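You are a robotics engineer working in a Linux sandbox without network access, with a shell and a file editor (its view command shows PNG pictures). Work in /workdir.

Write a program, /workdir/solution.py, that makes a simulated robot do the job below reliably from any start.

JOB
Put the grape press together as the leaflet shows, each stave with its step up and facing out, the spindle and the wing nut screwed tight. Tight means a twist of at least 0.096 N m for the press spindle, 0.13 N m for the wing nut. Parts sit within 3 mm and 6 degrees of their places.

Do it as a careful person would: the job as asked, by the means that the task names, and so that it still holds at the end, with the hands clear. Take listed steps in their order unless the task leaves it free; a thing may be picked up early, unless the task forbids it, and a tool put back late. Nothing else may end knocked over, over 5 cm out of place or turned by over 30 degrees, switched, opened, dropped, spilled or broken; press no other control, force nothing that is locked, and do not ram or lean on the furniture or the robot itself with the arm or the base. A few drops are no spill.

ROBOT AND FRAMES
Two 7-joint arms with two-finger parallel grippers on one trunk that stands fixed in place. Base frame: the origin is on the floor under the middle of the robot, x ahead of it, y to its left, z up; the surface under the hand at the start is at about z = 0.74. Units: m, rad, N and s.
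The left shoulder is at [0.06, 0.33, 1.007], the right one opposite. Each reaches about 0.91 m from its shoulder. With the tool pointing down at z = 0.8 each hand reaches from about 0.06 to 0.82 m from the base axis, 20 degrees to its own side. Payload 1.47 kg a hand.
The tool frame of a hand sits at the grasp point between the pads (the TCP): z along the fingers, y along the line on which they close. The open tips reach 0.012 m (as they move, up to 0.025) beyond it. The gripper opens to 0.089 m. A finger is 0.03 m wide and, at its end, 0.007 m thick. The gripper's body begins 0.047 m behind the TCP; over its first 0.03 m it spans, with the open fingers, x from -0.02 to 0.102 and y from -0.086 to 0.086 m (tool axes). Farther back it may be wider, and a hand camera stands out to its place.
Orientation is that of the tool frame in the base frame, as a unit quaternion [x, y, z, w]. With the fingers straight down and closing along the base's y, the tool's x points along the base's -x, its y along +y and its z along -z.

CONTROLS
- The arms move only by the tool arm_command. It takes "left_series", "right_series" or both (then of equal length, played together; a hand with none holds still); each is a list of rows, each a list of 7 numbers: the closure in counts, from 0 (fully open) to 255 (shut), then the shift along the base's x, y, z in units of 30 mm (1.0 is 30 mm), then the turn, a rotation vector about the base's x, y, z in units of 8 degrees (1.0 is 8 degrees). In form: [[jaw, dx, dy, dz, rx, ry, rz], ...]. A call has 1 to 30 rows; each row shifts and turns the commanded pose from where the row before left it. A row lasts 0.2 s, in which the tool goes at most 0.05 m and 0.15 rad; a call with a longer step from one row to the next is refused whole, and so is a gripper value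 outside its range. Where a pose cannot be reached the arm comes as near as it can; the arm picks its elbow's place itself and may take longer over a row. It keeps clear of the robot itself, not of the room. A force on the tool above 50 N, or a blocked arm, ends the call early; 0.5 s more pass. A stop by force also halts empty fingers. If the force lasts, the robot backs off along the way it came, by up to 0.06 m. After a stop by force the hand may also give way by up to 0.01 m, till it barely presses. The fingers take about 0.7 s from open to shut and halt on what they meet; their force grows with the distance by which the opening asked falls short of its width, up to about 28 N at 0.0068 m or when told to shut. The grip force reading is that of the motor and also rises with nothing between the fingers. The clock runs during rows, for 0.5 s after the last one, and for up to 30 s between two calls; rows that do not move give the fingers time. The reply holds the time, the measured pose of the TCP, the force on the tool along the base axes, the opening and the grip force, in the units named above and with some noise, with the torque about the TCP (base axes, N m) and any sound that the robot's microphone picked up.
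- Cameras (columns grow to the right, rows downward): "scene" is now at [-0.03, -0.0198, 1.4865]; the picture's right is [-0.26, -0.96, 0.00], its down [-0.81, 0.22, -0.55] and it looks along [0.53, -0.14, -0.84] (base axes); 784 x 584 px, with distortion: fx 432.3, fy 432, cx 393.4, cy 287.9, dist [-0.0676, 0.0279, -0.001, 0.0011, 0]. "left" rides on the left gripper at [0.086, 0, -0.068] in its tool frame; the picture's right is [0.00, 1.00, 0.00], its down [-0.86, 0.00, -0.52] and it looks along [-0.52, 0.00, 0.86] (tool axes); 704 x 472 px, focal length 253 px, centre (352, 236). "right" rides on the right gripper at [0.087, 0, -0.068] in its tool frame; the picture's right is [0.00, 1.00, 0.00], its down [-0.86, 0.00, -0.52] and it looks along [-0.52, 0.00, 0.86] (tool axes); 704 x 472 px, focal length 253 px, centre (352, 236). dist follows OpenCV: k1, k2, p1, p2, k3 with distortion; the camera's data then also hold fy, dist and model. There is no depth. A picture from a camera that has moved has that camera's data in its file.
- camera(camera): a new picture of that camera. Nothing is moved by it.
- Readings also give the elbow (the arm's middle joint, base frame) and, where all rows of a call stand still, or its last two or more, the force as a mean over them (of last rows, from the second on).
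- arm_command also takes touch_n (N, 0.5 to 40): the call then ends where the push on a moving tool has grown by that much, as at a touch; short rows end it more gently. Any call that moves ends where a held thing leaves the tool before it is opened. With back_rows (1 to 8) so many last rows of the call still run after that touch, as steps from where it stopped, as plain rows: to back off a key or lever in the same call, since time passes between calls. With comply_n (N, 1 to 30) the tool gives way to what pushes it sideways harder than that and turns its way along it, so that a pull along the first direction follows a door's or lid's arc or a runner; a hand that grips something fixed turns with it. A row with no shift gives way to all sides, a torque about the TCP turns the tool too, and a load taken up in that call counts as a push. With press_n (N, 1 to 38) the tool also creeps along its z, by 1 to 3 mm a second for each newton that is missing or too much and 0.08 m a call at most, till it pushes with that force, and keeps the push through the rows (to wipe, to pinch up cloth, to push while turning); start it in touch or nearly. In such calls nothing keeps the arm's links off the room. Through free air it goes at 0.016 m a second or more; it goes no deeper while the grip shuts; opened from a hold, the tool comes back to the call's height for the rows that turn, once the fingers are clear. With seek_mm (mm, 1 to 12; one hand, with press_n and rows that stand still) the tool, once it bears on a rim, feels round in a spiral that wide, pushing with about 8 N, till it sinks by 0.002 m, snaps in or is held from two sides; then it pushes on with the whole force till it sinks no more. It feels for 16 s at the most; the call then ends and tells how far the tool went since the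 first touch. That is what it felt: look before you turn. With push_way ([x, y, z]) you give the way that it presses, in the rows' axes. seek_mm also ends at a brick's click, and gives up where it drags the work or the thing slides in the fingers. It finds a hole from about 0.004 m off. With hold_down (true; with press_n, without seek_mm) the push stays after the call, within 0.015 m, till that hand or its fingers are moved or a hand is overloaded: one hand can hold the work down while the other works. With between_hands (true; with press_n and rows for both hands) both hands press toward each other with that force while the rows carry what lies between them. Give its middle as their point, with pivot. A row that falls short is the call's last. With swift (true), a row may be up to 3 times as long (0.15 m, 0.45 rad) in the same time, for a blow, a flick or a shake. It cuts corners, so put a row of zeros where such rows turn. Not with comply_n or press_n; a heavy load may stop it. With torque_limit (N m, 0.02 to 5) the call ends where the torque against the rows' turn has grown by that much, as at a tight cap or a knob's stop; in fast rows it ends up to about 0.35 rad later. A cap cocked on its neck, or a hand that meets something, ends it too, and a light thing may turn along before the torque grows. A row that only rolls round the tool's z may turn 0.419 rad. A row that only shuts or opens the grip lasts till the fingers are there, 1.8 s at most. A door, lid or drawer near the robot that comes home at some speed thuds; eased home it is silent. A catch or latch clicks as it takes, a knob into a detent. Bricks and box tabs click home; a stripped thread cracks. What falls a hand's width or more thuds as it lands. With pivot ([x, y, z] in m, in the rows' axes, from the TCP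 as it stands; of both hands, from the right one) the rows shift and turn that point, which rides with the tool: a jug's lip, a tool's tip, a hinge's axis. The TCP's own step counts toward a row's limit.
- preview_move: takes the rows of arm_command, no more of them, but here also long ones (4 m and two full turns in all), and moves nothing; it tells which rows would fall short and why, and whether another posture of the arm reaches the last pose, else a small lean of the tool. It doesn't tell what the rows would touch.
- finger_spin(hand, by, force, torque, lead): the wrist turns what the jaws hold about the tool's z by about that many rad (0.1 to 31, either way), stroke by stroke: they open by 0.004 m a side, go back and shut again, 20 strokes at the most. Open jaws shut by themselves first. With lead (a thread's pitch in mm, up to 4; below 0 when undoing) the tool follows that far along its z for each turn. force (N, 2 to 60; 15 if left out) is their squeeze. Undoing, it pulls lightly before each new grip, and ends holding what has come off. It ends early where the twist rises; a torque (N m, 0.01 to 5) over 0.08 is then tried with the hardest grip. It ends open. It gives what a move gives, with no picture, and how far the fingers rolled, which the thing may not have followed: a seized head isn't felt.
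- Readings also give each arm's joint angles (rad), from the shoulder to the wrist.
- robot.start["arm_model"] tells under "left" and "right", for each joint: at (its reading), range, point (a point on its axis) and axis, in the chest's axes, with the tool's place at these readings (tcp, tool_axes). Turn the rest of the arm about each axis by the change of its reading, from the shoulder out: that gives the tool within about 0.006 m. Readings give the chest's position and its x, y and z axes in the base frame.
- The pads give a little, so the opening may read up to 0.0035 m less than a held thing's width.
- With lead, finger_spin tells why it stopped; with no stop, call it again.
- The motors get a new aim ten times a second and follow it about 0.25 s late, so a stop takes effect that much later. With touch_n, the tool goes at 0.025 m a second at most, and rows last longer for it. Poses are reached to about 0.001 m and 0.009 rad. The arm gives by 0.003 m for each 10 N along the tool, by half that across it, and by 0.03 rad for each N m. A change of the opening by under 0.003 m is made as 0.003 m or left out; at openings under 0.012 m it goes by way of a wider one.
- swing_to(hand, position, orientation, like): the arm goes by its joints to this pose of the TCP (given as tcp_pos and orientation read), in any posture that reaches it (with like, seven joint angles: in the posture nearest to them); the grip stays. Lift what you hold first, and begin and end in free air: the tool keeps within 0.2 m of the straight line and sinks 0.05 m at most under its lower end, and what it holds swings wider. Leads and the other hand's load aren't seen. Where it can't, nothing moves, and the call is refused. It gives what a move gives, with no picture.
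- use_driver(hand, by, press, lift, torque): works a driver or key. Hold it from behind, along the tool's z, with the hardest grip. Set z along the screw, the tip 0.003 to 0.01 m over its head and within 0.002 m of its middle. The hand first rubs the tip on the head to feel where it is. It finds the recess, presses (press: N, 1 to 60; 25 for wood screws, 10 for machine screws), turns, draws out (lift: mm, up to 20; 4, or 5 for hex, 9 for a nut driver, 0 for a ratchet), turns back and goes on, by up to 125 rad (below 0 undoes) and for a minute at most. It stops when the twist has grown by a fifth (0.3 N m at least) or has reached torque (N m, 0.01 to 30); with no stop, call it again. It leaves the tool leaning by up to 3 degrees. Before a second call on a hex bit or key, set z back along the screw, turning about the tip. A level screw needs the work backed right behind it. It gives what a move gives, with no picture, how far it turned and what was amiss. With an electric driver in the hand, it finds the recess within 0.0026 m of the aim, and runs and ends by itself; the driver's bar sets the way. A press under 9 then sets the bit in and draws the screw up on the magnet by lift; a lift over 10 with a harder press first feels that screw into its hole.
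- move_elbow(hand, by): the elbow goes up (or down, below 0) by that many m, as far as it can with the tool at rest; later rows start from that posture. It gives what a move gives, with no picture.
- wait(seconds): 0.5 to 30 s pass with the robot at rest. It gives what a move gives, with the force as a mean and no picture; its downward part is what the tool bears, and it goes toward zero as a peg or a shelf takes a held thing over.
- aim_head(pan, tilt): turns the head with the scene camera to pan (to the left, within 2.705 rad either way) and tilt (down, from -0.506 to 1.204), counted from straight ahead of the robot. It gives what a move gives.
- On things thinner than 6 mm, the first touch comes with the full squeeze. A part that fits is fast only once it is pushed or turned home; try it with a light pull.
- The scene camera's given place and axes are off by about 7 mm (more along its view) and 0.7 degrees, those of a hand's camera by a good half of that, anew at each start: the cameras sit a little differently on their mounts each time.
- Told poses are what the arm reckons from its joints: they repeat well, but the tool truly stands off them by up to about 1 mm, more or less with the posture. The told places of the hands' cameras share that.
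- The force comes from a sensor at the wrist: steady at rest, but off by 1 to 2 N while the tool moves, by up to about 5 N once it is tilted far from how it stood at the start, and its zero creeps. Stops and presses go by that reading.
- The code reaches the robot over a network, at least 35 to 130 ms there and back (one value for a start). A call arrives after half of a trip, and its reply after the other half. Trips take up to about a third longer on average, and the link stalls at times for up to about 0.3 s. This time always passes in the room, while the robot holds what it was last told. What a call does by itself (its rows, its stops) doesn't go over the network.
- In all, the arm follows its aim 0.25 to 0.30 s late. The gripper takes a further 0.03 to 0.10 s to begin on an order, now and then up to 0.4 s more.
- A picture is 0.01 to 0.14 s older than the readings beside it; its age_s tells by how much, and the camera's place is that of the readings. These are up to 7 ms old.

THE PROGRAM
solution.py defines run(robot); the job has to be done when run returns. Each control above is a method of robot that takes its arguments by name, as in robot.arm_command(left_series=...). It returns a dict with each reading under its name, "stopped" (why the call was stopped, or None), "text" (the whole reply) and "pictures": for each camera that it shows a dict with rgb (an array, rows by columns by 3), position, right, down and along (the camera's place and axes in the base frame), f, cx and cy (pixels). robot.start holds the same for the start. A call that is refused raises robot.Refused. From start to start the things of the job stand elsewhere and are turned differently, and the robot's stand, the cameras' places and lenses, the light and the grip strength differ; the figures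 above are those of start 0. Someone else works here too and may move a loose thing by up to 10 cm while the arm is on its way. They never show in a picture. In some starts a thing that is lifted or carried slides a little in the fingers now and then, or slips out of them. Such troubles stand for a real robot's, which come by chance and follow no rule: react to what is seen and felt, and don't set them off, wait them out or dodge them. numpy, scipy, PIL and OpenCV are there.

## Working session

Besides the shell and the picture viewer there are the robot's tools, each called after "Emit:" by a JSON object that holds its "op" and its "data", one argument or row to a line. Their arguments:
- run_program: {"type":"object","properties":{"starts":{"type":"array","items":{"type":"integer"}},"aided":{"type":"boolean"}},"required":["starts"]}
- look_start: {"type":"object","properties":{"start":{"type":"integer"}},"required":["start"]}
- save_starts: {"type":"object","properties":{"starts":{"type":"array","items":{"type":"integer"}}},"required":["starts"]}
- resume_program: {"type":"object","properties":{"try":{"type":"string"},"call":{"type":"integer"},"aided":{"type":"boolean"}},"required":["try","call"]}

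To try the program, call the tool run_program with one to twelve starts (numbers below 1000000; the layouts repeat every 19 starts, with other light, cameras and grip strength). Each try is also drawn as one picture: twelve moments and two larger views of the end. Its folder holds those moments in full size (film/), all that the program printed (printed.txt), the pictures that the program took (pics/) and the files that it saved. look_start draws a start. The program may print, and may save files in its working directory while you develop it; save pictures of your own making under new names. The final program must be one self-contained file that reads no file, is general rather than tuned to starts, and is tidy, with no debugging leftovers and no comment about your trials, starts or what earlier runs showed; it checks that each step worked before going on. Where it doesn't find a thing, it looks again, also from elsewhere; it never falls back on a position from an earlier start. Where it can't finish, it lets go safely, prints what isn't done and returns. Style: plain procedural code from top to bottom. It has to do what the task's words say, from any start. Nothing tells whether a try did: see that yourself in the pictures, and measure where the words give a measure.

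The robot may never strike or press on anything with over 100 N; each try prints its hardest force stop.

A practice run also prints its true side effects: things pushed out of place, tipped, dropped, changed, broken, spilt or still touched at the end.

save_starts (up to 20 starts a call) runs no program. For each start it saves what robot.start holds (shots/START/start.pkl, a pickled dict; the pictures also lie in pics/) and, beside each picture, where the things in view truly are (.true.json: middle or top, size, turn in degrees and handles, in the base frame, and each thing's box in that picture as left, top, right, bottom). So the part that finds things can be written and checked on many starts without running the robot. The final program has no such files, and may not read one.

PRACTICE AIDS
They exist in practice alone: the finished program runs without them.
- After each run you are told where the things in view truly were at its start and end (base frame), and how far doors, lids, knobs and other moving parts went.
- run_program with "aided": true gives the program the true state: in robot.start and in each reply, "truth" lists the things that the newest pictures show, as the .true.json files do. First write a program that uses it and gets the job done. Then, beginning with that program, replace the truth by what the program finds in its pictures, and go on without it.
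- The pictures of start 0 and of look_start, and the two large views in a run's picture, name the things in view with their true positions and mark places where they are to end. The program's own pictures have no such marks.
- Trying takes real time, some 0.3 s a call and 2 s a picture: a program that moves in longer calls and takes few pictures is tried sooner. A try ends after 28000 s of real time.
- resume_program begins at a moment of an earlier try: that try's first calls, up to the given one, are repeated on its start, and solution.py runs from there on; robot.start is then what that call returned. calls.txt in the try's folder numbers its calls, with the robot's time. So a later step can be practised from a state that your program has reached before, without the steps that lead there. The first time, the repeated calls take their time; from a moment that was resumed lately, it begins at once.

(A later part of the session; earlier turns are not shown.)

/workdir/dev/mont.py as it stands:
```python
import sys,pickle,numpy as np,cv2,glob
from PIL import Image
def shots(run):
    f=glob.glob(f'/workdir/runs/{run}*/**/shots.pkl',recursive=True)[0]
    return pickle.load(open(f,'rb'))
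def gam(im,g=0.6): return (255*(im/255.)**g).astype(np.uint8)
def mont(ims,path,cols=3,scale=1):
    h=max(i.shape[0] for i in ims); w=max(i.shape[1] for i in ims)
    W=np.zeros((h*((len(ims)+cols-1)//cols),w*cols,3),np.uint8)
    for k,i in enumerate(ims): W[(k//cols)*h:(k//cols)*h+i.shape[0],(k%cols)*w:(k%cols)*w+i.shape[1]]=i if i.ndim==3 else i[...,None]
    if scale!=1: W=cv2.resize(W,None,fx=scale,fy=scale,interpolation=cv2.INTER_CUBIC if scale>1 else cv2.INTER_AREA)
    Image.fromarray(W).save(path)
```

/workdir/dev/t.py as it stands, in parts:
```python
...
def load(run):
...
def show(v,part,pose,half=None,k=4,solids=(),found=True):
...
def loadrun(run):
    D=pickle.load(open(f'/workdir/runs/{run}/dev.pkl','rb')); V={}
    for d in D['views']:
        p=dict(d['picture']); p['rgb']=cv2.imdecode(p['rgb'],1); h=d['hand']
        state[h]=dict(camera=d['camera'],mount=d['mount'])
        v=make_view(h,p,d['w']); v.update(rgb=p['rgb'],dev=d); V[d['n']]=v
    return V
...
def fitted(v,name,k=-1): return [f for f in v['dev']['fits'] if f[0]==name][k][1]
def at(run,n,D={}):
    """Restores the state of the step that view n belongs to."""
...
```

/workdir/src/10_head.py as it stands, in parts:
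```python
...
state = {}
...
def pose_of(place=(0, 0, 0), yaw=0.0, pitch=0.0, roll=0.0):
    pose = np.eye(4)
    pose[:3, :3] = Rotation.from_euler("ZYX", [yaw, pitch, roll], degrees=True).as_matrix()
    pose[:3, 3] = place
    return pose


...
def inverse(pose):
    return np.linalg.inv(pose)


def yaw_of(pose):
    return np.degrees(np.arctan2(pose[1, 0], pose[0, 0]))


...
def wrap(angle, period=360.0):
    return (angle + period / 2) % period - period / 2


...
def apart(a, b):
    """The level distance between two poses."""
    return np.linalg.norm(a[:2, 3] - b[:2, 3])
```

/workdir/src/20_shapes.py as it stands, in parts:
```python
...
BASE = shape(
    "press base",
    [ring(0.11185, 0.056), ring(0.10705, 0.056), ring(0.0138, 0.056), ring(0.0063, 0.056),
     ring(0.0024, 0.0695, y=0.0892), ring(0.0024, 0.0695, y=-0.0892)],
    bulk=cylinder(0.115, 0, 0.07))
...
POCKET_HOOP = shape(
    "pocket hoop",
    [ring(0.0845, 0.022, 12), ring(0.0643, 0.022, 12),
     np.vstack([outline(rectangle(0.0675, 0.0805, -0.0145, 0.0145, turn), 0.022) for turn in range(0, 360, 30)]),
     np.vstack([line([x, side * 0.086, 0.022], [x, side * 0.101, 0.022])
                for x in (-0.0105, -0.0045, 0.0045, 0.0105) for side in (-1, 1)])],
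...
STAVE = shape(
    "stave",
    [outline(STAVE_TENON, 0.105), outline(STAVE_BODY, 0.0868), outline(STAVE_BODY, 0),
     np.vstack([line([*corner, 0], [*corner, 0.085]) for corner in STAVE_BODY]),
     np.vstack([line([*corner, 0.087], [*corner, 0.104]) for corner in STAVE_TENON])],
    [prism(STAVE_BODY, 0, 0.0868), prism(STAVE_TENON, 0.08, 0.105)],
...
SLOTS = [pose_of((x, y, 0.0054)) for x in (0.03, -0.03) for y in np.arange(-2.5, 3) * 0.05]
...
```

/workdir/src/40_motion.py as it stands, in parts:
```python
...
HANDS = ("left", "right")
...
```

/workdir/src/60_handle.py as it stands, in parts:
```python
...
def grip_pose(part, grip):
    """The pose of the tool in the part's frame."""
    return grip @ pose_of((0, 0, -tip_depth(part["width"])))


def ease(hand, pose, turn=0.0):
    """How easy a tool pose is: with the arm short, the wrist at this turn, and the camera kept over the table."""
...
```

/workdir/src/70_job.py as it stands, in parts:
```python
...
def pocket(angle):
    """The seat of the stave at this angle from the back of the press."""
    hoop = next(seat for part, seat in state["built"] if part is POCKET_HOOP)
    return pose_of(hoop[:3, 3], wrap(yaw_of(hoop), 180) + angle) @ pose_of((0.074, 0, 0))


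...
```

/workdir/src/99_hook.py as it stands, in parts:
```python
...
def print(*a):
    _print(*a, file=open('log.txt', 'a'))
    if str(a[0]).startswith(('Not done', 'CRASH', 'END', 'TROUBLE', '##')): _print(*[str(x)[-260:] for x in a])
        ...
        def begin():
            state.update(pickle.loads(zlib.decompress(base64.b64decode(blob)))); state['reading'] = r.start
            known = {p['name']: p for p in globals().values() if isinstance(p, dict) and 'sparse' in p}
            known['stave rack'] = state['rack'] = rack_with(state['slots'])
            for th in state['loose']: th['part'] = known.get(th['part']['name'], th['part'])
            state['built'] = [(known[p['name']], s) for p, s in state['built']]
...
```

```bash
cd /workdir && for r in 020_start21 020_start57 020_start66 021_start87; do echo == $r; grep -n "TROUBLE\|HELD\|SET\|END" runs/$r/log.txt | cut -c1-130 | sed 's/learnt.*//' | head -48; done
```

```text
== 020_start21
80:  HELD drain disc [ 0.  -0.3 -0.6] tilt 0.9
85:  SET drain disc right calls 3 off [-0.2  0.2  0.6] 
106:  HELD pocket hoop [ 0.2  0.  -0.3] tilt 0.4
164:TROUBLE c160 the pocket hoop doesn't go in
165:  SET pocket hoop right calls 56 off [ 0.9 -1.6 26.6] 
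172:  SET pocket hoop right calls 3 off [-0.4  0.4  0.3] 
190:  HELD pocket hoop [-0.5  0.1 -0.4] tilt 0.3
248:TROUBLE c238 the pocket hoop doesn't go in
249:  SET pocket hoop right calls 56 off [ 0.8 -1.7 28.1] 
256:  SET pocket hoop right calls 3 off [-0.  -0.   0.5] 
274:  HELD pocket hoop [-0.7  0.2  0.3] tilt 0.1
332:TROUBLE c316 the pocket hoop doesn't go in
333:  SET pocket hoop right calls 56 off [ 1.2 -2.3 28.3] 
340:  SET pocket hoop right calls 3 off [-0.2 -0.5  0.5] 
358:  HELD pocket hoop [-0.2  0.1 -0.1] tilt 0.3
416:TROUBLE c394 the pocket hoop doesn't go in
417:  SET pocket hoop right calls 56 off [ 1.8 -2.5 28.1] 
424:  SET pocket hoop right calls 3 off [-0.5 -0.   1. ] 
442:  HELD pocket hoop [-0.5  0.2 -0.1] tilt 0.1
500:TROUBLE c472 the pocket hoop doesn't go in
501:  SET pocket hoop right calls 56 off [ 1.4 -2.2 28.5] 
508:  SET pocket hoop right calls 3 off [-0.4 -0.3  0.6] 
515:END calls 483 cpu 27
== 020_start57
81:  HELD drain disc [-0.5  0.4  1. ] tilt 0.6
89:  SET drain disc right calls 6 off [-0.7 -1.1 -0.1] 
110:  HELD pocket hoop [-1.1  0.5  0.7] tilt 0.2
115:  SET pocket hoop right calls 3 off [-0.3  0.3 -0.9] 
173:  SET stave right calls 36 off [-1.2  0.6 -0.4] 
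203:  SET stave right calls 9 off [-0.6 -0.6 -0.1] 
227:  SET stave right calls 3 off [ 0.7  0.6 -0.5] 
251:  SET stave right calls 3 off [ 0.3  0.5 12.6] 
296:  SET stave right calls 24 off [ 0.5 -1.6 -0.6] 
320:  SET stave right calls 3 off [ 0.2  0.1 -0.3] 
345:  SET stave left calls 3 off [-0.6 -0.5  0.7] 
418:  SET stave right calls 51 off [ 2.1  0.3 -1.3] 
442:  SET stave right calls 3 off [ 0.1  0.1 -1.1] 
467:  SET stave left calls 3 off [-0.  -0.9 13. ] 
491:  SET stave left calls 3 off [-0.2 -0.5 -0.3] 
568:TROUBLE c509 the stave doesn't go in
569:  SET stave left calls 56 off [ 0.8 -2.9 22.5] 
576:  SET stave left calls 3 off [-0.4 -0.5  0.1] 
598:  SET stave left calls 3 off [-0.  -0.  -0.5] 
618:  HELD top hoop [-1.2 -2.6  8.4] tilt 0.6
623:  SET top hoop right calls 3 off [-0.4 -0.2 -0.6] 
638:TROUBLE c567 the spindle slipped out of the fingers
657:  SET spindle right calls 3 off [ 0.8 -0.6  0.6] 
733:  HELD pressing plate [-1.5  0.5  0.9] tilt 0.3
738:  SET pressing plate right calls 3 off [ 0.   0.  -1.7] 
759:  HELD block [ 4.6 -0.2  0.5] tilt 1.0
764:  SET block left calls 3 off [18.6 -0.2 27.5] 
783:  HELD block [ 2.  -0.4 -0.2] tilt 0.6
791:  SET block left calls 6 off [ 7.4 -1.4 11.1] 
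811:  HELD wing nut [-1.4  0.8  5.8] tilt 0.7
816:  SET wing nut right calls 3 off [-0.7  0.2 -0.6] 
878:END calls 789 cpu 42
== 020_start66
76:TROUBLE c81 the drain disc isn't between the fingers
100:  HELD drain disc [ 0.6  0.1 -0.7] tilt 0.4
105:  SET drain disc right calls 3 off [-0.2 -0.5  0.9] 
126:  HELD pocket hoop [0.4 0.5 0.6] tilt 0.2
131:  SET pocket hoop right calls 3 off [-0.6  1.  -0.4] 
157:  SET stave left calls 3 off [ 0.3  0.1 -0.4] 
199:  SET stave left calls 21 off [ 1.5 -0.8 -0.6] 
223:  SET stave left calls 3 off [ 0.4  0.5 -0.8] 
259:  SET stave left calls 15 off [-0.1  1.  -0.6] 
283:  SET stave left calls 3 off [ 0.3  0.3 -0.7] 
313:  SET stave left calls 9 off [-1.  -0.6 -1.1] 
337:  SET stave left calls 3 off [-0.2 -0.3 -1. ] 
361:  SET stave left calls 3 off [ 0.5 -0.1 -1. ] 
385:  SET stave left calls 3 off [ 0.3 -0.2 -1.4] 
409:  SET stave left calls 3 off [ 0.2  0.  -0.8] 
433:  SET stave left calls 3 off [-0.1 -0.8 -1.1] 
463:  SET stave left calls 9 off [-1.1 -0.7 -1.5] 
482:  HELD top hoop [0. 0. 0.] tilt 0.0
487:  SET top hoop left calls 3 off [-0.6 -0.  -0.5] 
510:  SET spindle right calls 3 off [-0.1 -0.1  0.8] 
571:  HELD pressing plate [-0.4  0.6 -0.1] tilt 0.3
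576:  SET pressing plate right calls 3 off [ 0.3 -0.1 -2.3] 
597:  HELD block [ 0.8 -1.  -0. ] tilt 0.8
602:  SET block left calls 3 off [ 1.5 -0.7  0.8] 
622:  HELD block [ 1.  -0.7 -0.2] tilt 0.4
627:  SET block left calls 3 off [ 0.8 -0.5  0.4] 
646:  HELD wing nut [-0.1 -0.8  1.2] tilt 0.8
651:  SET wing nut left calls 3 off [1.  0.5 0.7] 
712:END calls 636 cpu 56
== 021_start87
78:TROUBLE c75 the drain disc isn't between the fingers
101:  HELD drain disc [-3.8  0.2  1.6] tilt 1.1
159:TROUBLE c152 the drain disc doesn't go in
160:  SET drain disc right calls 56 off [ 0.5 -0.6 13.2] 
167:  SET drain disc right calls 3 off [-0.2  0.5 -0.7] 
184:  HELD drain disc [-3.4  0.2  1.5] tilt 1.2
242:TROUBLE c230 the drain disc doesn't go in
243:  SET drain disc right calls 56 off [ 0.7 -1.2 14.5] 
250:  SET drain disc right calls 3 off [-0.2  0.3 -0. ] 
267:  HELD drain disc [-3.4 -0.3  0.9] tilt 0.6
325:TROUBLE c308 the drain disc doesn't go in
326:  SET drain disc right calls 56 off [ 0.6 -1.3 14.4] 
333:  SET drain disc right calls 3 off [-0.4  0.6 -0.2] 
350:  HELD drain disc [-3.5  0.1  6.1] tilt 1.1
408:TROUBLE c386 the drain disc doesn't go in
409:  SET drain disc right calls 56 off [ 0.5 -1.3 14.1] 
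416:  SET drain disc right calls 3 off [-0.4  0.6  4.8] 
423:END calls 397 cpu 44
```

```bash
cd /workdir && sed -n '1,106p' runs/021_start87/log.txt | grep -v "travel\|set_jaws" | cut -c1-160; python3 - <<'E'
import pickle,numpy as np
np.set_printoptions(precision=1,suppress=True)
import glob
for r in sorted(glob.glob('/workdir/runs/02[01]_*')):
    D=pickle.load(open(r+'/dev.pkl','rb'))
    k=[k for k in D['snaps'] if k[1]==1][0]; s=pickle.loads(D['snaps'][k])
    print(r[-11:],*[f"{h} m {s[h]['mount']*1000} p {s[h]['press'][:3,3]*1000} {np.degrees(np.arctan2(s[h]['press'][1,0],s[h]['press'][0,0])):.1f}" for h in ('left','right')])
E
```

```text
STEP 00 the search for the parts  call 0 cpu 0
   FIT v4 get_ready/find_base press base [518.2 -37.5 743.1|-0.4 t0.5] q0.97 moved [-1.8 -0.5 3.1|-0.4 t0.5]
   FIT v7 get_ready/calibrate press base [516.8 -34.6 740.0|-0.1 t0.3] q0.88 moved [-0.5 -0.1 -0.0|-0.1 t0.3]
   FIT v10 get_ready/calibrate press base [505.4 -38.8 739.4|28.8 t0.1] q0.93 moved [-0.1 -0.4 -0.6|-0.2 t0.1]
   FIT v13 get_ready/calibrate press base [508.1 -35.4 739.8|-0.0 t0.2] q0.92 moved [-0.1 0.1 -0.2|-0.0 t0.2]
   FIT v16 get_ready/calibrate press base [507.3 -34.8 738.9|-0.1 t0.2] q0.88 moved [0.1 -0.3 -1.1|-0.1 t0.2]
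   FIT v19 get_ready/calibrate press base [515.8 -35.2 743.1|-0.4 t0.3] q0.96 moved [-0.5 0.3 0.1|-0.4 t0.3]
   FIT v23 get_ready/calibrate press base [517.7 -44.2 739.8|-0.4 t0.2] q0.94 moved [0.5 -0.7 -0.2|-0.4 t0.2]
   FIT v26 get_ready/calibrate press base [517.0 -43.8 742.5|-0.4 t0.1] q0.94 moved [-0.3 -0.3 -0.5|-0.4 t0.1]
   FIT v30 get_ready/calibrate press base [514.9 -46.4 739.6|-0.5 t0.1] q0.96 moved [-0.3 0.0 -0.4|-0.5 t0.1]
   FIT v30 get_ready/calibrate press base [511.9 -40.3 740.3|11.3 t0.0] q0.64 moved [-0.0 -0.1 -1.1|0.2 t0.0]
   FIT v34 get_ready/calibrate press base [510.3 -33.5 731.6|0.2 t0.4] q0.84 moved [0.4 -0.3 0.3|0.9 t0.4]
   FIT v37 get_ready/calibrate press base [507.6 -40.7 731.1|-0.2 t0.7] q0.83 moved [-0.3 0.6 -0.2|-0.5 t0.7]
   FIT v40 get_ready/calibrate press base [506.2 -37.8 731.7|-0.1 t0.6] q0.92 moved [0.3 0.5 0.4|-0.3 t0.6]
   FIT v43 get_ready/calibrate press base [509.3 -40.4 731.5|-0.1 t0.8] q0.88 moved [0.4 0.8 0.2|-0.4 t0.8]
   FIT v46 get_ready/calibrate press base [513.7 -35.8 730.6|-0.1 t0.2] q0.96 moved [-0.2 0.4 -0.7|-0.3 t0.2]
   FIT v50 get_ready/calibrate press base [515.0 -36.4 731.8|0.1 t0.6] q0.93 moved [-0.9 -0.1 0.5|-0.2 t0.6]
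   FIT v53 get_ready/calibrate press base [513.5 -40.2 730.6|0.0 t0.5] q0.94 moved [-0.4 0.1 -0.7|-0.2 t0.5]
   FIT v57 get_ready/calibrate press base [515.4 -40.0 730.8|0.4 t0.4] q0.89 moved [-0.5 0.3 -0.5|0.1 t0.4]
   FIT v57 get_ready/calibrate press base [511.1 -38.0 739.1|0.1 t0.0] q0.87 moved [-0.0 0.0 -0.0|-0.0 t0.0]
   FIT v60 scan/refit stave rack [540.4 298.9 739.5|166.8 t0.0] q0.56 moved [0.0 -0.0 0.3|-0.2 t0.0]
   FIT v60 scan/refit stave rack [598.9 285.3 739.4|166.8 t0.0] q0.89 moved [0.4 0.6 0.2|-0.2 t0.0]
   FIT v60 scan/refit top hoop [390.5 186.0 739.2|0.1 t0.0] q0.83 moved [-0.9 -1.8 0.1|0.1 t0.0]
   FIT v60 scan/refit top hoop [395.4 176.1 739.2|0.0 t0.0] q0.60 moved [-1.0 1.3 0.1|0.0 t0.0]
   FIT v60 scan/refit block [353.2 454.1 739.2|0.0 t0.0] q0.87 moved [-0.2 0.2 0.1|0.0 t0.0]
   FIT v60 scan/refit block [438.0 322.3 739.2|0.0 t0.0] q0.81 moved [-0.4 -0.5 0.1|0.0 t0.0]
   FIT v60 scan/refit block [438.0 322.3 739.2|0.0 t0.0] q0.81 moved [-0.4 -0.5 0.1|0.0 t0.0]
   FIT v64 scan/refit pocket hoop [537.3 -296.8 741.2|-2.6 t0.0] q0.96 moved [0.1 0.2 0.9|0.4 t0.0]
   FIT v64 scan/refit pocket hoop [516.5 -297.8 740.2|10.5 t0.0] q0.58 moved [0.3 0.1 -0.0|0.5 t0.0]
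   FIT v64 scan/refit pressing plate [368.3 -241.1 740.2|2.7 t0.0] q0.91 moved [0.0 -0.2 -0.0|2.7 t0.0]
   FIT v64 scan/refit pressing plate [355.6 -405.3 740.3|0.0 t0.0] q0.61 moved [-0.6 -0.3 0.0|0.0 t0.0]
   FIT v64 scan/refit drain disc [352.5 -400.8 740.3|2.7 t0.0] q0.98 moved [0.2 0.2 -0.0|2.7 t0.0]
   FIT v64 scan/refit drain disc [688.0 -365.4 740.3|0.0 t0.0] q0.60 moved [-0.3 -0.4 -0.0|0.0 t0.0]
   FIT v64 scan/refit spindle's stand [582.2 -499.2 740.3|14.0 t0.0] q0.90 moved [0.8 -0.4 -0.0|2.0 t0.0]
   FIT v64 scan/refit wing nut [305.5 -47.3 740.3|79.0 t0.0] q0.74 moved [-0.3 -0.3 0.0|-2.0 t0.0]
   FIT v64 scan/refit wing nut [306.6 -73.1 740.3|-65.6 t0.0] q0.56 moved [-0.6 0.7 -0.0|-1.6 t0.0]
   FIT v67 scan/refit wing nut [305.1 -41.9 740.3|-53.5 t0.0] q0.99 moved [-0.3 -0.6 0.0|0.5 t0.0]
STEP 01 the drain disc  call 67 cpu 39
   FIT v71 sight/refit drain disc [349.4 -401.5 740.3|3.5 t0.0] q0.67 moved [-0.0 1.3 0.0|0.8 t0.0]
 c72 129 r fetch/grasp [348.6 -401.2 810.0|78.4 t0.1] F[-0.2, 0.1, 0.3] T[-0.01, -0.03, 0.01] w60.8 
 c73 132 r fetch/grasp [349.5 -401.3 779.6|78.4 t0.1] F[-0.3, 0.0, 0.1] T[0.0, -0.05, 0.01] w60.8 
 c74 133 r fetch/grasp [349.7 -401.4 769.8|78.4 t0.1] F[-0.1, -0.1, 0.4] T[0.01, -0.03, 0.0] w60.8 
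TROUBLE c75 the drain disc isn't between the fingers
 c77 138 r let_go/rise [349.1 -401.1 794.7|78.4 t0.1] F[-0.3, 0.0, 0.3] T[0.0, -0.05, 0.0] w9.9 
STEP 01 the drain disc  call 77 cpu 39
   FIT v82 sight/refit drain disc [350.8 -408.0 740.1|0.2 t0.0] q0.24 moved [-0.6 -0.5 -0.2|-3.3 t0.0]
   FIT v82 scan/refit drain disc [362.7 -463.6 740.2|-3.8 t0.0] q0.71 moved [0.3 0.9 -0.1|-3.8 t0.0]
   FIT v87 sight/refit drain disc [362.5 -465.1 740.3|-3.8 t0.0] q0.73 moved [0.9 0.5 0.0|-0.0 t0.0]
 c88 153 r fetch/grasp [362.1 -465.0 810.6|71.4 t0.2] F[0.0, 0.3, 0.1] T[-0.05, -0.01, 0.0] w60.8 
 c89 155 r fetch/grasp [362.4 -465.4 779.6|71.0 t0.0] F[0.0, -0.1, 0.0] T[0.02, 0.0, 0.0] w60.8 
 c90 157 r fetch/grasp [362.7 -465.5 769.8|71.0 t0.0] F[0.1, 0.3, 0.1] T[-0.05, 0.01, 0.0] w60.8 
 c92 160 r grasp/rise [362.8 -465.0 790.1|71.0 t0.0] F[0.2, 0.0, -1.3] T[0.0, 0.02, 0.01] w40.7 
  HELD drain disc [-3.8  0.2  1.6] tilt 1.1
   FIT v96 bring/see_press press [509.9 -40.4 740.3|11.3 t0.0] q0.50 moved [-0.1 -0.1 0.1|0.0 t0.0]
 c97 171 r put_on/set_in [505.7 -39.9 835.1|176.4 t1.4] F[0.3, 0.4, -1.0] T[-0.06, 0.03, 0.0] w40.7 
 c98 174 r put_on/set_in [506.0 -39.9 825.9|176.4 t1.4] F[0.2, 0.1, 0.4] T[-0.02, -0.03, 0.01] w40.7 ['stopped in row 14 (right hand): TOUCH']
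 c99 176 r set_in/rise [505.5 -40.1 831.6|176.4 t1.4] F[0.0, 0.0, -1.1] T[0.0, -0.01, 0.0] w40.7 
 c100 177 r put_on/set_in [505.4 -41.3 831.4|176.4 t1.4] F[-0.2, 0.1, -1.0] T[-0.01, -0.04, 0.0] w40.7 Traceback (most recent call last):
  File "<stdin>", line 7, in <module>
KeyError: 'press'
```

```bash
cd /workdir && for s in 81 84; do echo == $s; grep -A22 "STEP 16" runs/021_start$s/log.txt | tail -1 >/dev/null; awk '/STEP 16/{f=1} f' runs/021_start$s/log.txt | sed -n '13,30p' | cut -c1-190; done; echo == 83 nut;  awk '/STEP 20/{f=1} f' runs/021_start83/log.txt | sed -n '13,26p' | cut -c1-190; echo == 84 nut;  awk '/STEP 20/{f=1} f' runs/021_start84/log.txt | sed -n '13,30p' | cut -c1-190; grep -h "calibrate press base.*t0.0\] q" runs/02[01]*/log.txt | grep "t0.0\] q.*t0.0\]" | awk '{print $8,$10}' | tr '\n' ' '
```

```text
== 81
 c393 760 r bring/travel [463.7 -138.1 971.3|164.6 t0.3] F[-0.8, 0.0, -1.9] T[-0.01, -0.11, 0.0] w16.0 
   FIT v394 bring/see_press press [462.3 -140.2 740.0|-0.0 t0.0] q0.72 moved [0.3 0.5 -0.3|-0.2 t0.0]
 c395 763 r screw_in_spindle/set_in [462.8 -140.1 949.7|165.1 t0.3] F[-0.6, 0.0, -1.9] T[0.01, -0.09, -0.01] w16.0 
 c396 766 r screw_in_spindle/set_in [462.8 -139.9 942.3|165.1 t0.4] F[-1.9, 0.7, -2.3] T[0.02, -0.07, 0.0] w16.0 ['stopped in row 10 (right hand): TOUCH']
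 c397 767 r screw_in_spindle/set_in [462.8 -139.8 942.3|165.1 t0.3] F[-3.0, -0.7, 3.5] T[0.01, 0.01, -0.01] w16.0 
  SET spindle right calls 3 off [-0.2  0.5  1.3] learnt [ 0.  -0.7 -0. ]
 c398 772 r stroke/turn [461.6 -139.6 941.1|-14.9 t0.3] F[-5.8, -1.2, 5.6] T[0.0, -0.02, 0.0] w16.0 
 c399 774 r screw_down/rise [461.6 -139.6 941.1|-14.9 t0.2] F[-3.3, 0.4, -1.8] T[0.04, -0.1, 0.0] w16.0 
TROUBLE c399 the thread of the spindle didn't catch
 c400 775 r free_hand/travel [462.6 -140.8 1013.9|-15.1 t0.1] F[-0.6, -0.1, -0.4] T[0.0, -0.1, -0.01] w0.0 ['stopped in row 4 (right hand): the held thing left the tool; the commanded pose i
TROUBLE c400 the spindle slipped out of the fingers [462.6 -140.8 1013.9|-15.1 t0.1]
STEP 16 the spindle  call 400 cpu 56
 c401 779 r travel/swing [518.4 -541.2 967.0|89.7 t0.3] F[-0.8, 0.0, 0.1] T[-0.01, -0.1, -0.01] w0.0 
 c402 781 r sight/set_jaws [518.4 -541.0 967.1|89.7 t0.3] F[-0.6, -0.1, 0.2] T[0.0, -0.07, -0.02] w36.0 
   FIT v403 sight/refit spindle's stand [517.5 -541.1 740.2|-0.1 t0.0] q0.85 moved [-0.4 0.0 -0.1|0.4 t0.0]
 c404 783 r fetch/grasp [517.9 -540.9 932.0|89.7 t0.3] F[-0.7, 0.0, 0.2] T[-0.01, -0.1, -0.01] w36.0 
 c405 785 r fetch/grasp [518.1 -541.2 902.0|89.7 t0.3] F[-0.7, 0.0, 0.2] T[-0.01, -0.11, -0.01] w36.0 
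 c406 787 r fetch/grasp [518.3 -541.2 892.2|89.7 t0.3] F[-0.6, 0.0, 0.0] T[0.0, -0.1, 0.0] w36.0 
== 84
 c406 792 r bring/travel [510.7 -39.0 971.8|164.9 t0.0] F[0.0, 0.1, -2.1] T[-0.02, 0.02, 0.0] w15.6 
   FIT v407 bring/see_press press [512.3 -39.4 740.0|-0.3 t0.0] q0.80 moved [0.1 0.5 -0.2|-0.2 t0.0]
 c408 795 r screw_in_spindle/set_in [511.9 -39.2 949.5|164.9 t0.0] F[0.0, 0.1, -2.0] T[-0.02, 0.01, 0.0] w15.6 
 c409 798 r screw_in_spindle/set_in [511.8 -40.1 942.0|164.9 t0.0] F[0.0, 0.1, -2.5] T[-0.04, 0.03, -0.02] w15.6 ['stopped in row 10 (right hand): TOUCH']
 c410 799 r screw_in_spindle/set_in [511.8 -40.0 942.0|164.9 t0.0] F[-0.2, -0.3, -2.6] T[-0.06, 0.06, -0.02] w15.6 ['stopped in row 4 (right hand): TOUCH']
  SET spindle right calls 3 off [-0.1 -0.7  1. ] learnt [0. 0. 0.]
 c411 803 r stroke/turn [512.7 -40.3 941.1|-15.3 t0.3] F[2.7, 0.2, -0.7] T[0.0, 0.05, 0.02] w15.6 
 c412 804 r screw_down/rise [512.8 -40.3 941.1|-15.2 t0.3] F[1.4, 0.3, -2.2] T[0.01, -0.02, -0.01] w15.6 ['stopped in row 5 (right hand): TOUCH']
 c413 806 r screw_in_spindle/screw_down [512.7 -40.3 941.1|-15.2 t0.3] F[3.2, 0.7, -2.9] T[0.02, -0.01, 0.0] w15.6 
 c414 807 r screw_down/set_jaws [511.8 -39.7 941.3|-15.2 t0.3] F[0.0, 0.1, -0.1] T[-0.02, 0.02, 0.0] w88.5 
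 c415 810 r screw_in_spindle/screw_down [512.4 -40.2 941.2|165.1 t0.1] F[0.0, 0.2, -0.1] T[-0.04, 0.01, 0.0] w88.5 
 c416 812 r screw_down/set_jaws [511.4 -39.8 940.9|165.1 t0.1] F[-1.5, -0.1, -0.2] T[-0.02, 0.05, 0.0] w15.6 
 c417 815 r stroke/turn [512.8 -40.4 940.0|-15.4 t0.1] F[2.5, 0.5, 0.0] T[-0.02, 0.01, 0.0] w15.6 
 c418 817 r screw_down/set_jaws [512.0 -39.6 939.6|-15.1 t0.2] F[-0.2, 0.0, -0.1] T[-0.01, 0.0, 0.0] w88.5 
 c419 820 r screw_in_spindle/screw_down [512.2 -39.7 939.7|164.8 t0.1] F[0.0, 0.0, -0.1] T[0.0, 0.02, 0.0] w88.5 
 c420 822 r screw_down/set_jaws [512.2 -40.0 939.7|164.8 t0.1] F[-0.6, -1.0, 0.0] T[-0.03, 0.0, 0.0] w15.6 
 c421 825 r stroke/turn [512.5 -40.1 938.8|-15.5 t0.3] F[2.5, 0.2, -0.1] T[0.01, 0.01, 0.01] w15.6 
 c422 827 r screw_down/set_jaws [511.8 -39.9 939.0|-15.1 t0.3] F[0.0, -0.1, 0.0] T[-0.01, 0.03, -0.01] w88.9 
== 83 nut
 c878 1671 r travel/swing [564.4 -89.6 988.7|156.9 t0.3] F[0.6, -1.3, 0.3] T[0.19, 0.09, 0.0] w27.5 
  HELD wing nut [-0.2  0.2  1. ] tilt 0.6
   FIT v880 bring/see_press press [562.3 -89.6 739.9|-1.0 t0.0] q0.64 moved [0.0 -0.2 -0.4|-0.1 t0.0]
 c881 1676 r screw_on_nut/set_in [563.0 -88.9 967.3|156.3 t0.6] F[1.0, -0.9, 0.3] T[0.13, 0.14, 0.01] w27.5 
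 c882 1680 r screw_on_nut/set_in [562.5 -89.7 952.5|156.3 t0.6] F[-0.7, -2.2, 1.2] T[0.16, 0.12, 0.01] w27.5 ['stopped in row 18 (right hand): TOUCH']
 c883 1681 r screw_on_nut/set_in [562.4 -89.8 952.5|156.3 t0.6] F[-0.1, -1.5, 4.1] T[0.13, 0.13, 0.0] w27.5 
  SET wing nut right calls 3 off [-0.1 -0.4 -0. ] learnt [-0.  0.  0.]
 c884 1686 r stroke/turn [562.2 -90.0 951.4|-23.7 t0.4] F[-0.9, -3.2, 6.3] T[0.09, 0.17, 0.02] w27.5 
 c885 1688 r screw_down/rise [562.0 -90.0 951.4|-23.5 t0.5] F[1.3, -1.5, -2.7] T[0.15, 0.07, -0.01] w27.5 
TROUBLE c885 the thread of the wing nut didn't catch
 c886 1689 r free_hand/travel [562.6 -89.8 989.1|-23.5 t0.5] F[0.8, -1.2, 1.6] T[0.18, 0.13, 0.01] w0.0 ['stopped in row 4 (right hand): the held thing left the tool; the commanded pose is n
TROUBLE c886 the wing nut slipped out of the fingers [562.6 -89.8 989.1|-23.5 t0.5]
STEP 20 the wing nut  call 886 cpu 89
 c887 1692 r travel/swing [366.6 -87.3 976.2|98.4 t0.0] F[0.8, -0.9, 1.6] T[0.14, 0.12, 0.01] w0.0 
== 84 nut
 c559 1095 r travel/swing [511.8 -39.5 990.0|157.3 t0.3] F[0.2, 0.0, -1.3] T[0.0, 0.04, -0.02] w27.7 
  HELD wing nut [-0.3  0.6  0.4] tilt 0.2
   FIT v561 bring/see_press press [512.4 -39.2 740.0|-0.4 t0.0] q0.77 moved [0.0 0.2 -0.3|-0.1 t0.0]
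 c562 1100 r screw_on_nut/set_in [511.1 -39.6 967.1|157.6 t0.3] F[0.1, 0.0, -1.2] T[0.0, 0.03, 0.0] w27.7 
 c563 1104 r screw_on_nut/set_in [511.2 -39.7 953.0|157.6 t0.3] F[-0.3, 0.0, 0.0] T[-0.01, 0.06, 0.0] w27.7 
 c564 1105 r screw_on_nut/set_in [511.2 -39.6 953.0|157.6 t0.3] F[-0.5, -0.3, 2.7] T[-0.01, 0.04, 0.01] w27.7 
  SET wing nut right calls 3 off [-0.1 -0.1  0.4] learnt [0. 0. 0.]
 c565 1109 r stroke/turn [513.2 -40.7 952.2|-22.8 t0.3] F[2.4, -1.4, 4.2] T[-0.05, -0.08, 0.01] w27.7 
 c566 1110 r screw_down/rise [513.2 -40.8 952.2|-23.0 t0.3] F[1.5, 0.8, -1.0] T[0.04, 0.0, -0.04] w27.7 ['stopped in row 6 (right hand): TOUCH']
 c567 1112 r screw_on_nut/screw_down [513.2 -40.8 952.2|-22.8 t0.3] F[1.0, 0.3, -2.4] T[0.0, 0.04, -0.03] w27.7 
 c568 1113 r screw_down/set_jaws [513.4 -40.6 951.7|-22.8 t0.3] F[0.2, -0.1, 0.4] T[0.0, 0.06, 0.0] w88.9 
 c569 1116 r screw_on_nut/screw_down [512.9 -40.5 951.9|157.2 t0.3] F[-0.1, 0.0, 0.2] T[-0.01, 0.01, -0.01] w88.9 
 c570 1118 r screw_down/set_jaws [512.9 -40.6 951.9|157.2 t0.3] F[-0.1, -0.3, 0.3] T[0.0, 0.04, 0.0] w27.7 
 c571 1121 r stroke/turn [511.9 -39.9 950.6|-22.8 t0.5] F[-4.6, -1.2, 1.7] T[0.05, 0.19, 0.0] w27.7 
 c572 1123 r screw_down/set_jaws [511.9 -39.9 950.7|-23.0 t0.5] F[0.0, -0.2, 0.2] T[0.02, 0.02, -0.01] w88.9 
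 c573 1126 r screw_on_nut/screw_down [513.2 -40.9 951.0|157.2 t0.4] F[-0.2, 0.0, 0.1] T[-0.01, 0.0, -0.01] w88.9 
 c574 1128 r screw_down/set_jaws [513.3 -40.6 951.1|157.2 t0.4] F[0.7, 1.1, 0.1] T[0.01, 0.02, -0.02] w27.7 
 c575 1131 r stroke/turn [511.6 -39.8 950.3|-22.8 t0.5] F[-3.4, 0.4, 0.8] T[0.06, 0.17, 0.01] w27.7 
739.0|0.1 q0.90 739.6|0.0 q0.85 740.4|-0.1 q0.91 741.0|0.2 q0.90 739.9|0.2 q0.84 739.2|-0.1 q0.86 740.9|-0.5 q0.89 739.8|0.1 q0.90 740.5|0.1 q0.88 736.1|0.7 q0.93 740.3|0.3 q0.89 743.9|0.6 q0.89 740.1|0.0 q0.91 740.1|2.8 q0.90 740.5|2.8 q0.89 739.8|0.1 q0.87 740.6|-0.1 q0.88 740.2|0.0 q0.90 740.2|0.0 q0.87 740.1|0.2 q0.88 740.6|0.0 q0.88 740.3|0.1 q0.91 740.0|0.0 q0.87 740.3|-0.1 q0.88 739.9|0.1 q0.85 740.0|0.0 q0.89 739.7|-0.1 q0.90 740.3|11.3 q0.64 739.1|0.1 q0.87 
```

```bash
cd /workdir && ls shots/2 shots/2/pics; python3 - <<'E'
import json,glob
d=json.load(open(sorted(glob.glob('/workdir/shots/2/pics/*scene*.true.json'))[0]))
print(type(d), (d if isinstance(d,list) else list(d.items()))[:3])
E
```

```text
shots/2:
pics
start.pkl

shots/2/pics:
000_left.json
000_left.png
000_left.true.json
000_right.json
000_right.png
000_right.true.json
000_scene.json
000_scene.png
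000_scene.true.json
<class 'dict'> [('time_s', 0.0), ('things', [{'name': 'press base', 'centre': [0.599, -0.14, 0.774], 'size': [0.225, 0.25, 0.069], 'yaw': -90.0, 'tilt': 0, 'foot_top_z': [0.74, 0.809], 'box': [325, 203, 418, 285]}, {'name': 'drain disc', 'centre': [0.44, -0.535, 0.748], 'size': [0.124, 0.124, 0.016], 'yaw': 143.0, 'tilt': 0, 'foot_top_z': [0.74, 0.756], 'box': [519, 251, 571, 291]}, {'name': 'pocket hoop', 'centre': [0.635, -0.397, 0.751], 'size': [0.202, 0.169, 0.022], 'yaw': -88.0, 'tilt': 0, 'foot_top_z': [0.74, 0.762], 'box': [427, 199, 502, 250]}, {'name': 'oak stave', 'centre': [0.654, 0.297, 0.798], 'size': [0.028, 0.012, 0.105], 'yaw': -91.0, 'tilt': 0, 'foot_top_z': [0.746, 0.851], 'box': [172, 247, 197, 269]}, {'name': 'oak stave', 'centre': [0.653, 0.247, 0.798], 'size': [0.028, 0.012, 0.105], 'yaw': -91.0, 'tilt': 0, 'foot_top_z': [0.746, 0.851], 'box': [194, 242, 218, 265]}, {'name': 'oak stave', 'centre': [0.652, 0.197, 0.798], 'size': [0.028, 0.012, 0.105], 'yaw': -91.0, 'tilt': 0, 'foot_top_z': [0.746, 0.851], 'box': [217, 240, 239, 261]}, {'name': 'oak stave', 'centre': [0.651, 0.147, 0.798], 'size': [0.028, 0.012, 0.105], 'yaw': -91.0, 'tilt': 0, 'foot_top_z': [0.746, 0.851], 'box': [237, 227, 259, 257]}, {'name': 'oak stave', 'centre': [0.649, 0.097, 0.798], 'size': [0.028, 0.012, 0.105], 'yaw': -91.0, 'tilt': 0, 'foot_top_z': [0.746, 0.851], 'box': [259, 224, 280, 254]}, {'name': 'oak stave', 'centre': [0.648, 0.047, 0.798], 'size': [0.028, 0.012, 0.105], 'yaw': -91.0, 'tilt': 0, 'foot_top_z': [0.746, 0.851], 'box': [281, 220, 301, 250]}, {'name': 'oak stave', 'centre': [0.714, 0.296, 0.798], 'size': [0.028, 0.012, 0.105], 'yaw': -91.0, 'tilt': 0, 'foot_top_z': [0.746, 0.851], 'box': [187, 245, 196, 250]}, {'name': 'oak stave', 'centre':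 [0.713, 0.246, 0.798], 'size': [0.028, 0.012, 0.105], 'yaw': -91.0, 'tilt': 0, 'foot_top_z': [0.746, 0.851], 'box': [208, 239, 218, 246]}, {'name': 'oak stave', 'centre': [0.712, 0.196, 0.798], 'size': [0.028, 0.012, 0.105], 'yaw': -91.0, 'tilt': 0, 'foot_top_z': [0.746, 0.851], 'box': [217, 218, 239, 242]}, {'name': 'oak stave', 'centre': [0.71, 0.146, 0.798], 'size': [0.028, 0.012, 0.105], 'yaw': -91.0, 'tilt': 0, 'foot_top_z': [0.746, 0.851], 'box': [238, 209, 259, 238]}, {'name': 'oak stave', 'centre': [0.709, 0.096, 0.798], 'size': [0.028, 0.012, 0.105], 'yaw': -91.0, 'tilt': 0, 'foot_top_z': [0.746, 0.851], 'box': [258, 206, 279, 235]}, {'name': 'oak stave', 'centre': [0.708, 0.046, 0.798], 'size': [0.028, 0.012, 0.105], 'yaw': -91.0, 'tilt': 0, 'foot_top_z': [0.746, 0.851], 'box': [280, 202, 298, 231]}, {'name': 'top hoop', 'centre': [0.5, 0.098, 0.75], 'size': [0.161, 0.161, 0.02], 'yaw': -99.0, 'tilt': 0, 'foot_top_z': [0.74, 0.76], 'box': [243, 273, 317, 338]}])]
```

```bash
cd /workdir && cat > dev/t15.py <<'E'
exec(open('/workdir/dev/t.py').read())
class R: pass
def setup(k):
    global robot
    robot=R(); robot.start=pickle.load(open(f'/workdir/shots/{k}/start.pkl','rb')); begin()
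    T=json.load(open(f'/workdir/shots/{k}/pics/000_scene.true.json'))['things']
    b=[t for t in T if t['name']=='press base'][0]; S=[t for t in T if t['name']=='oak stave']
    state['press']=pose_of((*b['centre'][:2],0.74),wrap(b['yaw']+90)); state['built']=[(BASE,np.eye(4)),(POCKET_HOOP,pose_of((0,0,0.04)))]
    return b,S
if __name__=='__main__':
  for k in range(19):
    b,S=setup(k)
    c=np.mean([s['centre'] for s in S],0); yaw=np.median([s['yaw'] for s in S])-90
    rack=pose_of((*c[:2],0.74),yaw)
    G=[grip_pose(STAVE,g) for g in STAVE['grips']]
    code=lambda P:''.join(h[0] for h in HANDS if any(ease(h,P@g)>-np.inf for g in G)) or '--'
    print(k,len(S),b['centre'][:2],round(yaw_of(state['press'])),c[:2],round(wrap(yaw,180)),'slots',' '.join(code(rack@s) for s in SLOTS),'| pockets',' '.join(code(state['press']@pocket(a)) for a in (-90,-60,-30,0,30,60,90,-120,-150,180,150,120)))
E
python3 dev/t15.py
```

```text
0 12 [0.499, -0.19] 0 [0.56 0.1 ] -2 slots l lr lr lr lr lr l l lr lr lr lr | pockets r r r r lr lr lr r lr lr lr lr
1 12 [0.449, -0.14] 0 [0.52 0.19] -6 slots l l lr lr lr lr l l l lr lr lr | pockets lr lr lr lr lr lr lr lr lr lr lr lr
2 12 [0.599, -0.14] 0 [0.68 0.17] -1 slots l l l l l lr l l l l l -- | pockets r r r r r r lr r lr lr lr lr
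3 12 [0.48, -0.041] 3 [0.61 0.25] 23 slots l l l l l l l l l l l l | pockets lr lr lr lr lr lr lr lr lr lr lr lr
4 12 [0.449, -0.14] 0 [0.59 0.17] 8 slots l l l lr lr lr l l l l l lr | pockets lr lr lr lr lr lr lr lr lr lr lr lr
5 12 [0.449, -0.14] 0 [0.56 0.14] -2 slots l l lr lr lr lr l l l lr lr lr | pockets lr lr lr lr lr lr lr lr lr lr lr lr
6 12 [0.549, -0.04] 0 [0.62 0.25] 1 slots l l l l l lr l l l l l l | pockets lr lr lr lr lr lr lr lr lr lr lr lr
7 12 [0.549, -0.09] 0 [0.69 0.22] -10 slots l l l l l l l l l l l l | pockets lr r r r lr lr lr lr lr lr lr lr
8 12 [0.499, -0.04] 0 [0.63 0.27] -11 slots l l l l l l l l l l l l | pockets lr lr lr lr lr lr lr lr lr lr lr lr
9 12 [0.45, -0.04] 0 [0.62 0.26] -10 slots l l l l l lr l l l l l l | pockets lr lr lr lr lr lr lr lr lr lr lr lr
10 12 [0.549, -0.04] 0 [0.61 0.31] 5 slots l l l l l l l l l l l l | pockets lr lr lr lr lr lr lr lr lr lr lr lr
11 12 [0.499, -0.04] 0 [0.6  0.28] -13 slots l l l l l lr l l l l l l | pockets lr lr lr lr lr lr lr lr lr lr lr lr
12 12 [0.545, -0.036] -2 [0.64 0.26] -6 slots l l l l l l l l l l l l | pockets lr lr lr lr lr lr lr lr lr lr lr lr
13 12 [0.499, -0.09] 0 [0.52 0.21] -1 slots l l l lr lr lr l l l l lr lr | pockets lr lr lr lr lr lr lr lr lr lr lr lr
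14 12 [0.453, -0.092] -1 [0.53 0.2 ] -7 slots l l l lr lr lr l l l l lr lr | pockets lr lr lr lr lr lr lr lr lr lr lr lr
15 12 [0.478, -0.131] -1 [0.63 0.19] 6 slots l l l l l lr l l l l l l | pockets lr lr lr lr lr lr lr lr lr lr lr lr
16 12 [0.599, -0.04] 0 [0.66 0.28] -3 slots l l l l l l l l l l l l | pockets r r r r lr lr lr lr lr lr lr lr
17 12 [0.449, 0.01] 0 [0.54 0.31] 3 slots l l l l l lr l l l l l l | pockets lr lr lr lr lr lr lr lr lr lr lr lr
18 12 [0.549, -0.04] 0 [0.69 0.25] -18 slots l l l l l l l l l l l l | pockets lr lr lr lr lr lr lr lr lr lr lr lr
```

```bash
cd /workdir && cat > /tmp/a.py <<'E'
exec(open('/workdir/dev/t.py').read())
ims=[]
for run,n in (('021_start81',243),('021_start82',343),('021_start84',123),('020_start57',0)):
    V=loadrun(run)
    ns=[k for k in V if 'stand_stave' in V[k]['dev']['who']]
    n=ns[3] if n==0 else min(ns,key=lambda k:abs(k-n))
    at(run,n); v=V[n]; state[v['hand']]['mount']=v['dev']['mount']
    press=fitted(v,'press'); state['press']=press
    ang=min(range(0,360,30),key=lambda a:apart(press@pocket(a),v['tool'])); P=press@pocket(ang)
    grips=[grip_pose(STAVE,g) for g in STAVE['grips']]
    grip=min(grips,key=lambda g:abs(wrap(yaw_of(P@g)-yaw_of(v['tool']))))
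    S=v['tool']@inverse(grip)
    ims.append(show(v,STAVE,S,half=110,k=2)[:,90:350])
cv2.imwrite('/tmp/a.png',np.hstack(ims)[...,::-1])
E
python3 /tmp/a.py; grep -B7 "SET stave left calls 3 off \[0.4 0.4 6.5" runs/021_start84/log.txt | cut -c1-170;  grep -B7 "SET stave left calls 3 off \[-0.4 -1.2 10.6" runs/021_start82/log.txt | cut -c1-170
```

```text
 c123 248 l stand_stave/travel [579.2 156.0 1009.3|-100.6 t0.1] F[-0.3, -0.1, 0.1] T[0.03, -0.05, 0.0] w12.2 
 c124 251 l travel/swing [512.2 -113.5 1008.8|-0.1 t0.2] F[-0.5, 0.1, 0.3] T[0.0, -0.07, 0.0] w12.2 
 c125 253 l stand_stave/travel [512.0 -113.5 919.1|-0.2 t0.1] F[-0.3, -0.2, 0.4] T[0.04, -0.03, 0.01] w12.2 
   FIT v126 stand_stave/see_press press [511.0 -40.2 740.1|0.0 t0.0] q0.68 moved [0.6 -0.4 0.2|-0.1 t0.0]
 c127 256 l stand_stave/set_in [510.9 -113.9 899.4|-0.2 t0.1] F[-0.3, 0.1, 0.3] T[-0.01, -0.04, 0.01] w12.2 
 c128 260 l stand_stave/set_in [511.3 -114.1 884.0|-0.2 t0.1] F[-0.4, -0.3, 0.2] T[0.05, -0.05, 0.0] w12.2 
 c129 263 l stand_stave/set_in [511.4 -114.6 876.2|-0.2 t0.1] F[-0.7, 0.1, 1.0] T[0.0, -0.05, 0.01] w12.2 ['stopped in row 10 (left hand): TOUCH']
  SET stave left calls 3 off [0.4 0.4 6.5] learnt [0. 0. 0.]
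 c340 630 l stand_stave/travel [643.0 380.7 1009.6|-89.2 t0.3] F[0.2, 0.0, 0.1] T[0.02, 0.03, -0.02] w12.0 
 c341 632 l travel/swing [522.5 24.7 1009.0|-150.7 t0.2] F[0.2, -0.2, -0.3] T[0.04, 0.02, -0.01] w12.0 
 c342 634 l stand_stave/travel [523.4 24.6 920.4|-150.5 t0.2] F[0.1, -0.1, -0.2] T[0.03, 0.01, -0.01] w12.0 
   FIT v343 stand_stave/see_press press [560.8 -39.4 739.9|-0.3 t0.0] q0.80 moved [0.3 0.1 -0.7|-0.0 t0.0]
 c344 637 l stand_stave/set_in [523.5 24.8 899.4|-150.5 t0.3] F[0.8, 0.1, -0.5] T[0.05, 0.0, 0.0] w12.0 
 c345 641 l stand_stave/set_in [523.9 25.0 885.0|-150.5 t0.1] F[1.4, -0.1, 0.1] T[0.01, -0.05, 0.0] w12.0 
 c346 643 l stand_stave/set_in [524.5 24.4 880.6|-150.3 t0.1] F[0.5, 0.1, 0.9] T[0.01, -0.05, -0.01] w12.0 ['stopped in row 7 (left hand): TOUCH']
  SET stave left calls 3 off [-0.4 -1.2 10.6] learnt [-0. -0. -0.]Traceback (most recent call last):
  File "/tmp/a.py", line 8, in <module>
    press=fitted(v,'press'); state['press']=press
  File "<string>", line 93, in fitted
IndexError: list index out of range
```

View /tmp/a.png

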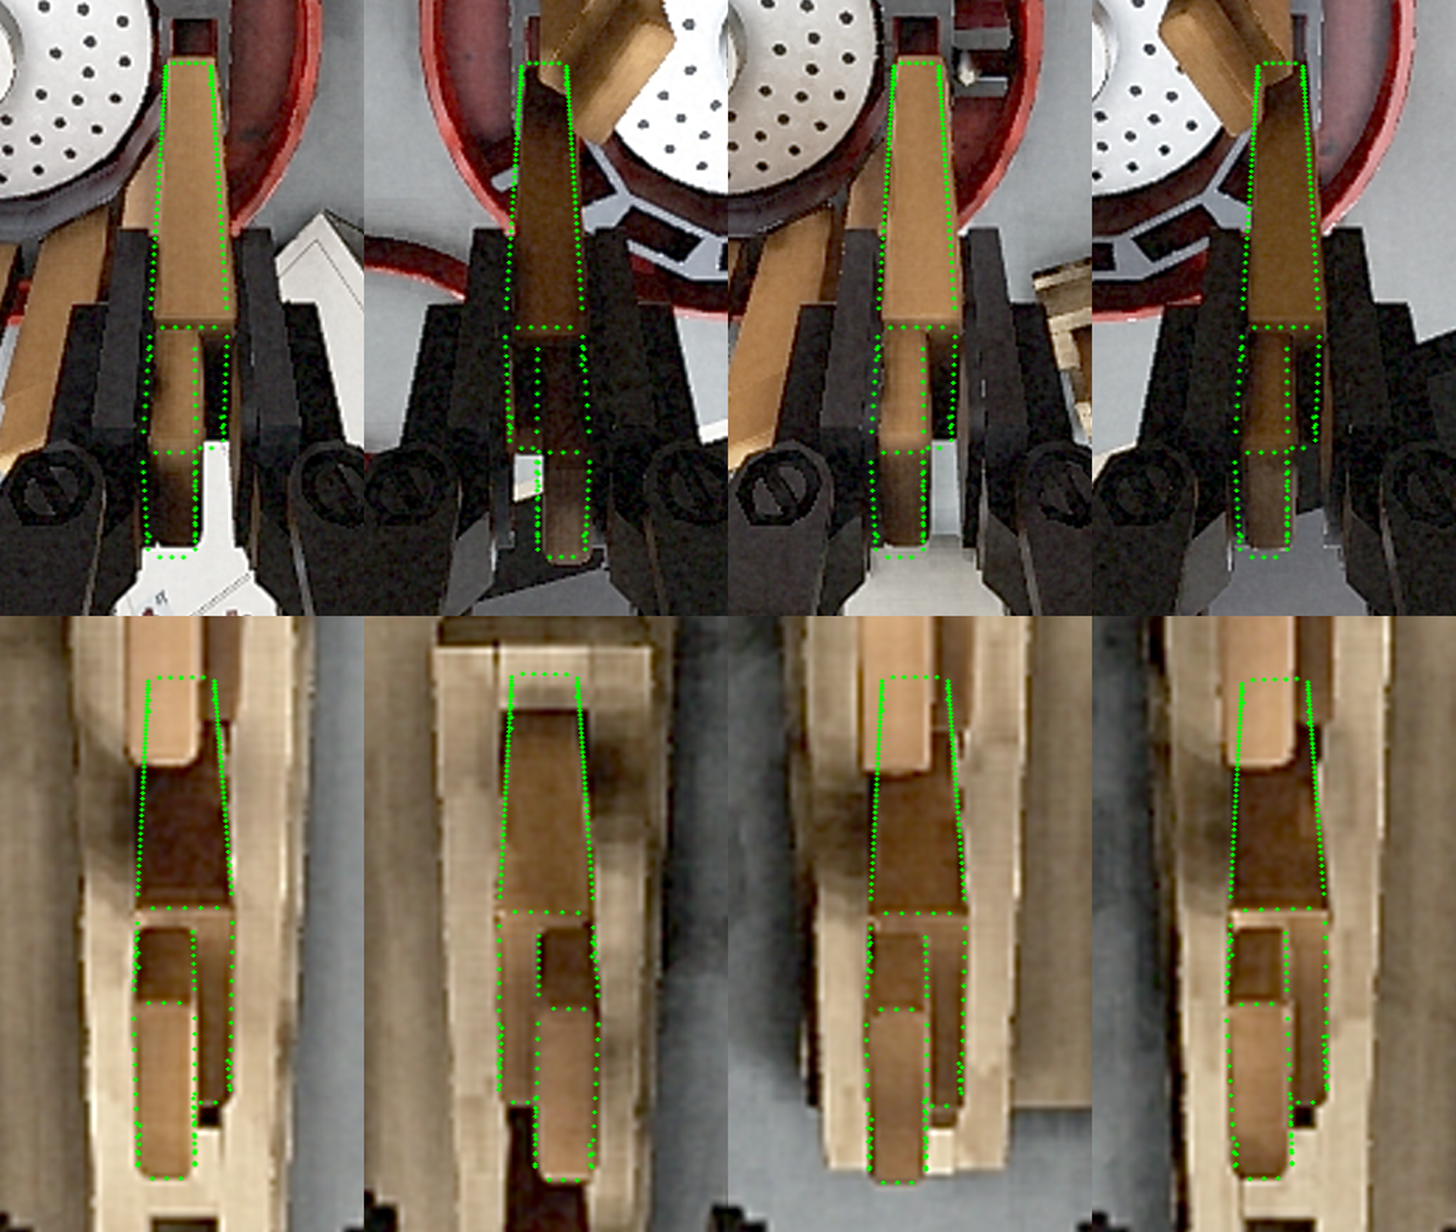

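```bash
cd /workdir && sed -i "s/press=fitted(v,'press'); state\['press'\]=press/press=state['press']/" /tmp/a.py && python3 /tmp/a.py
```

```text
(no output)
```

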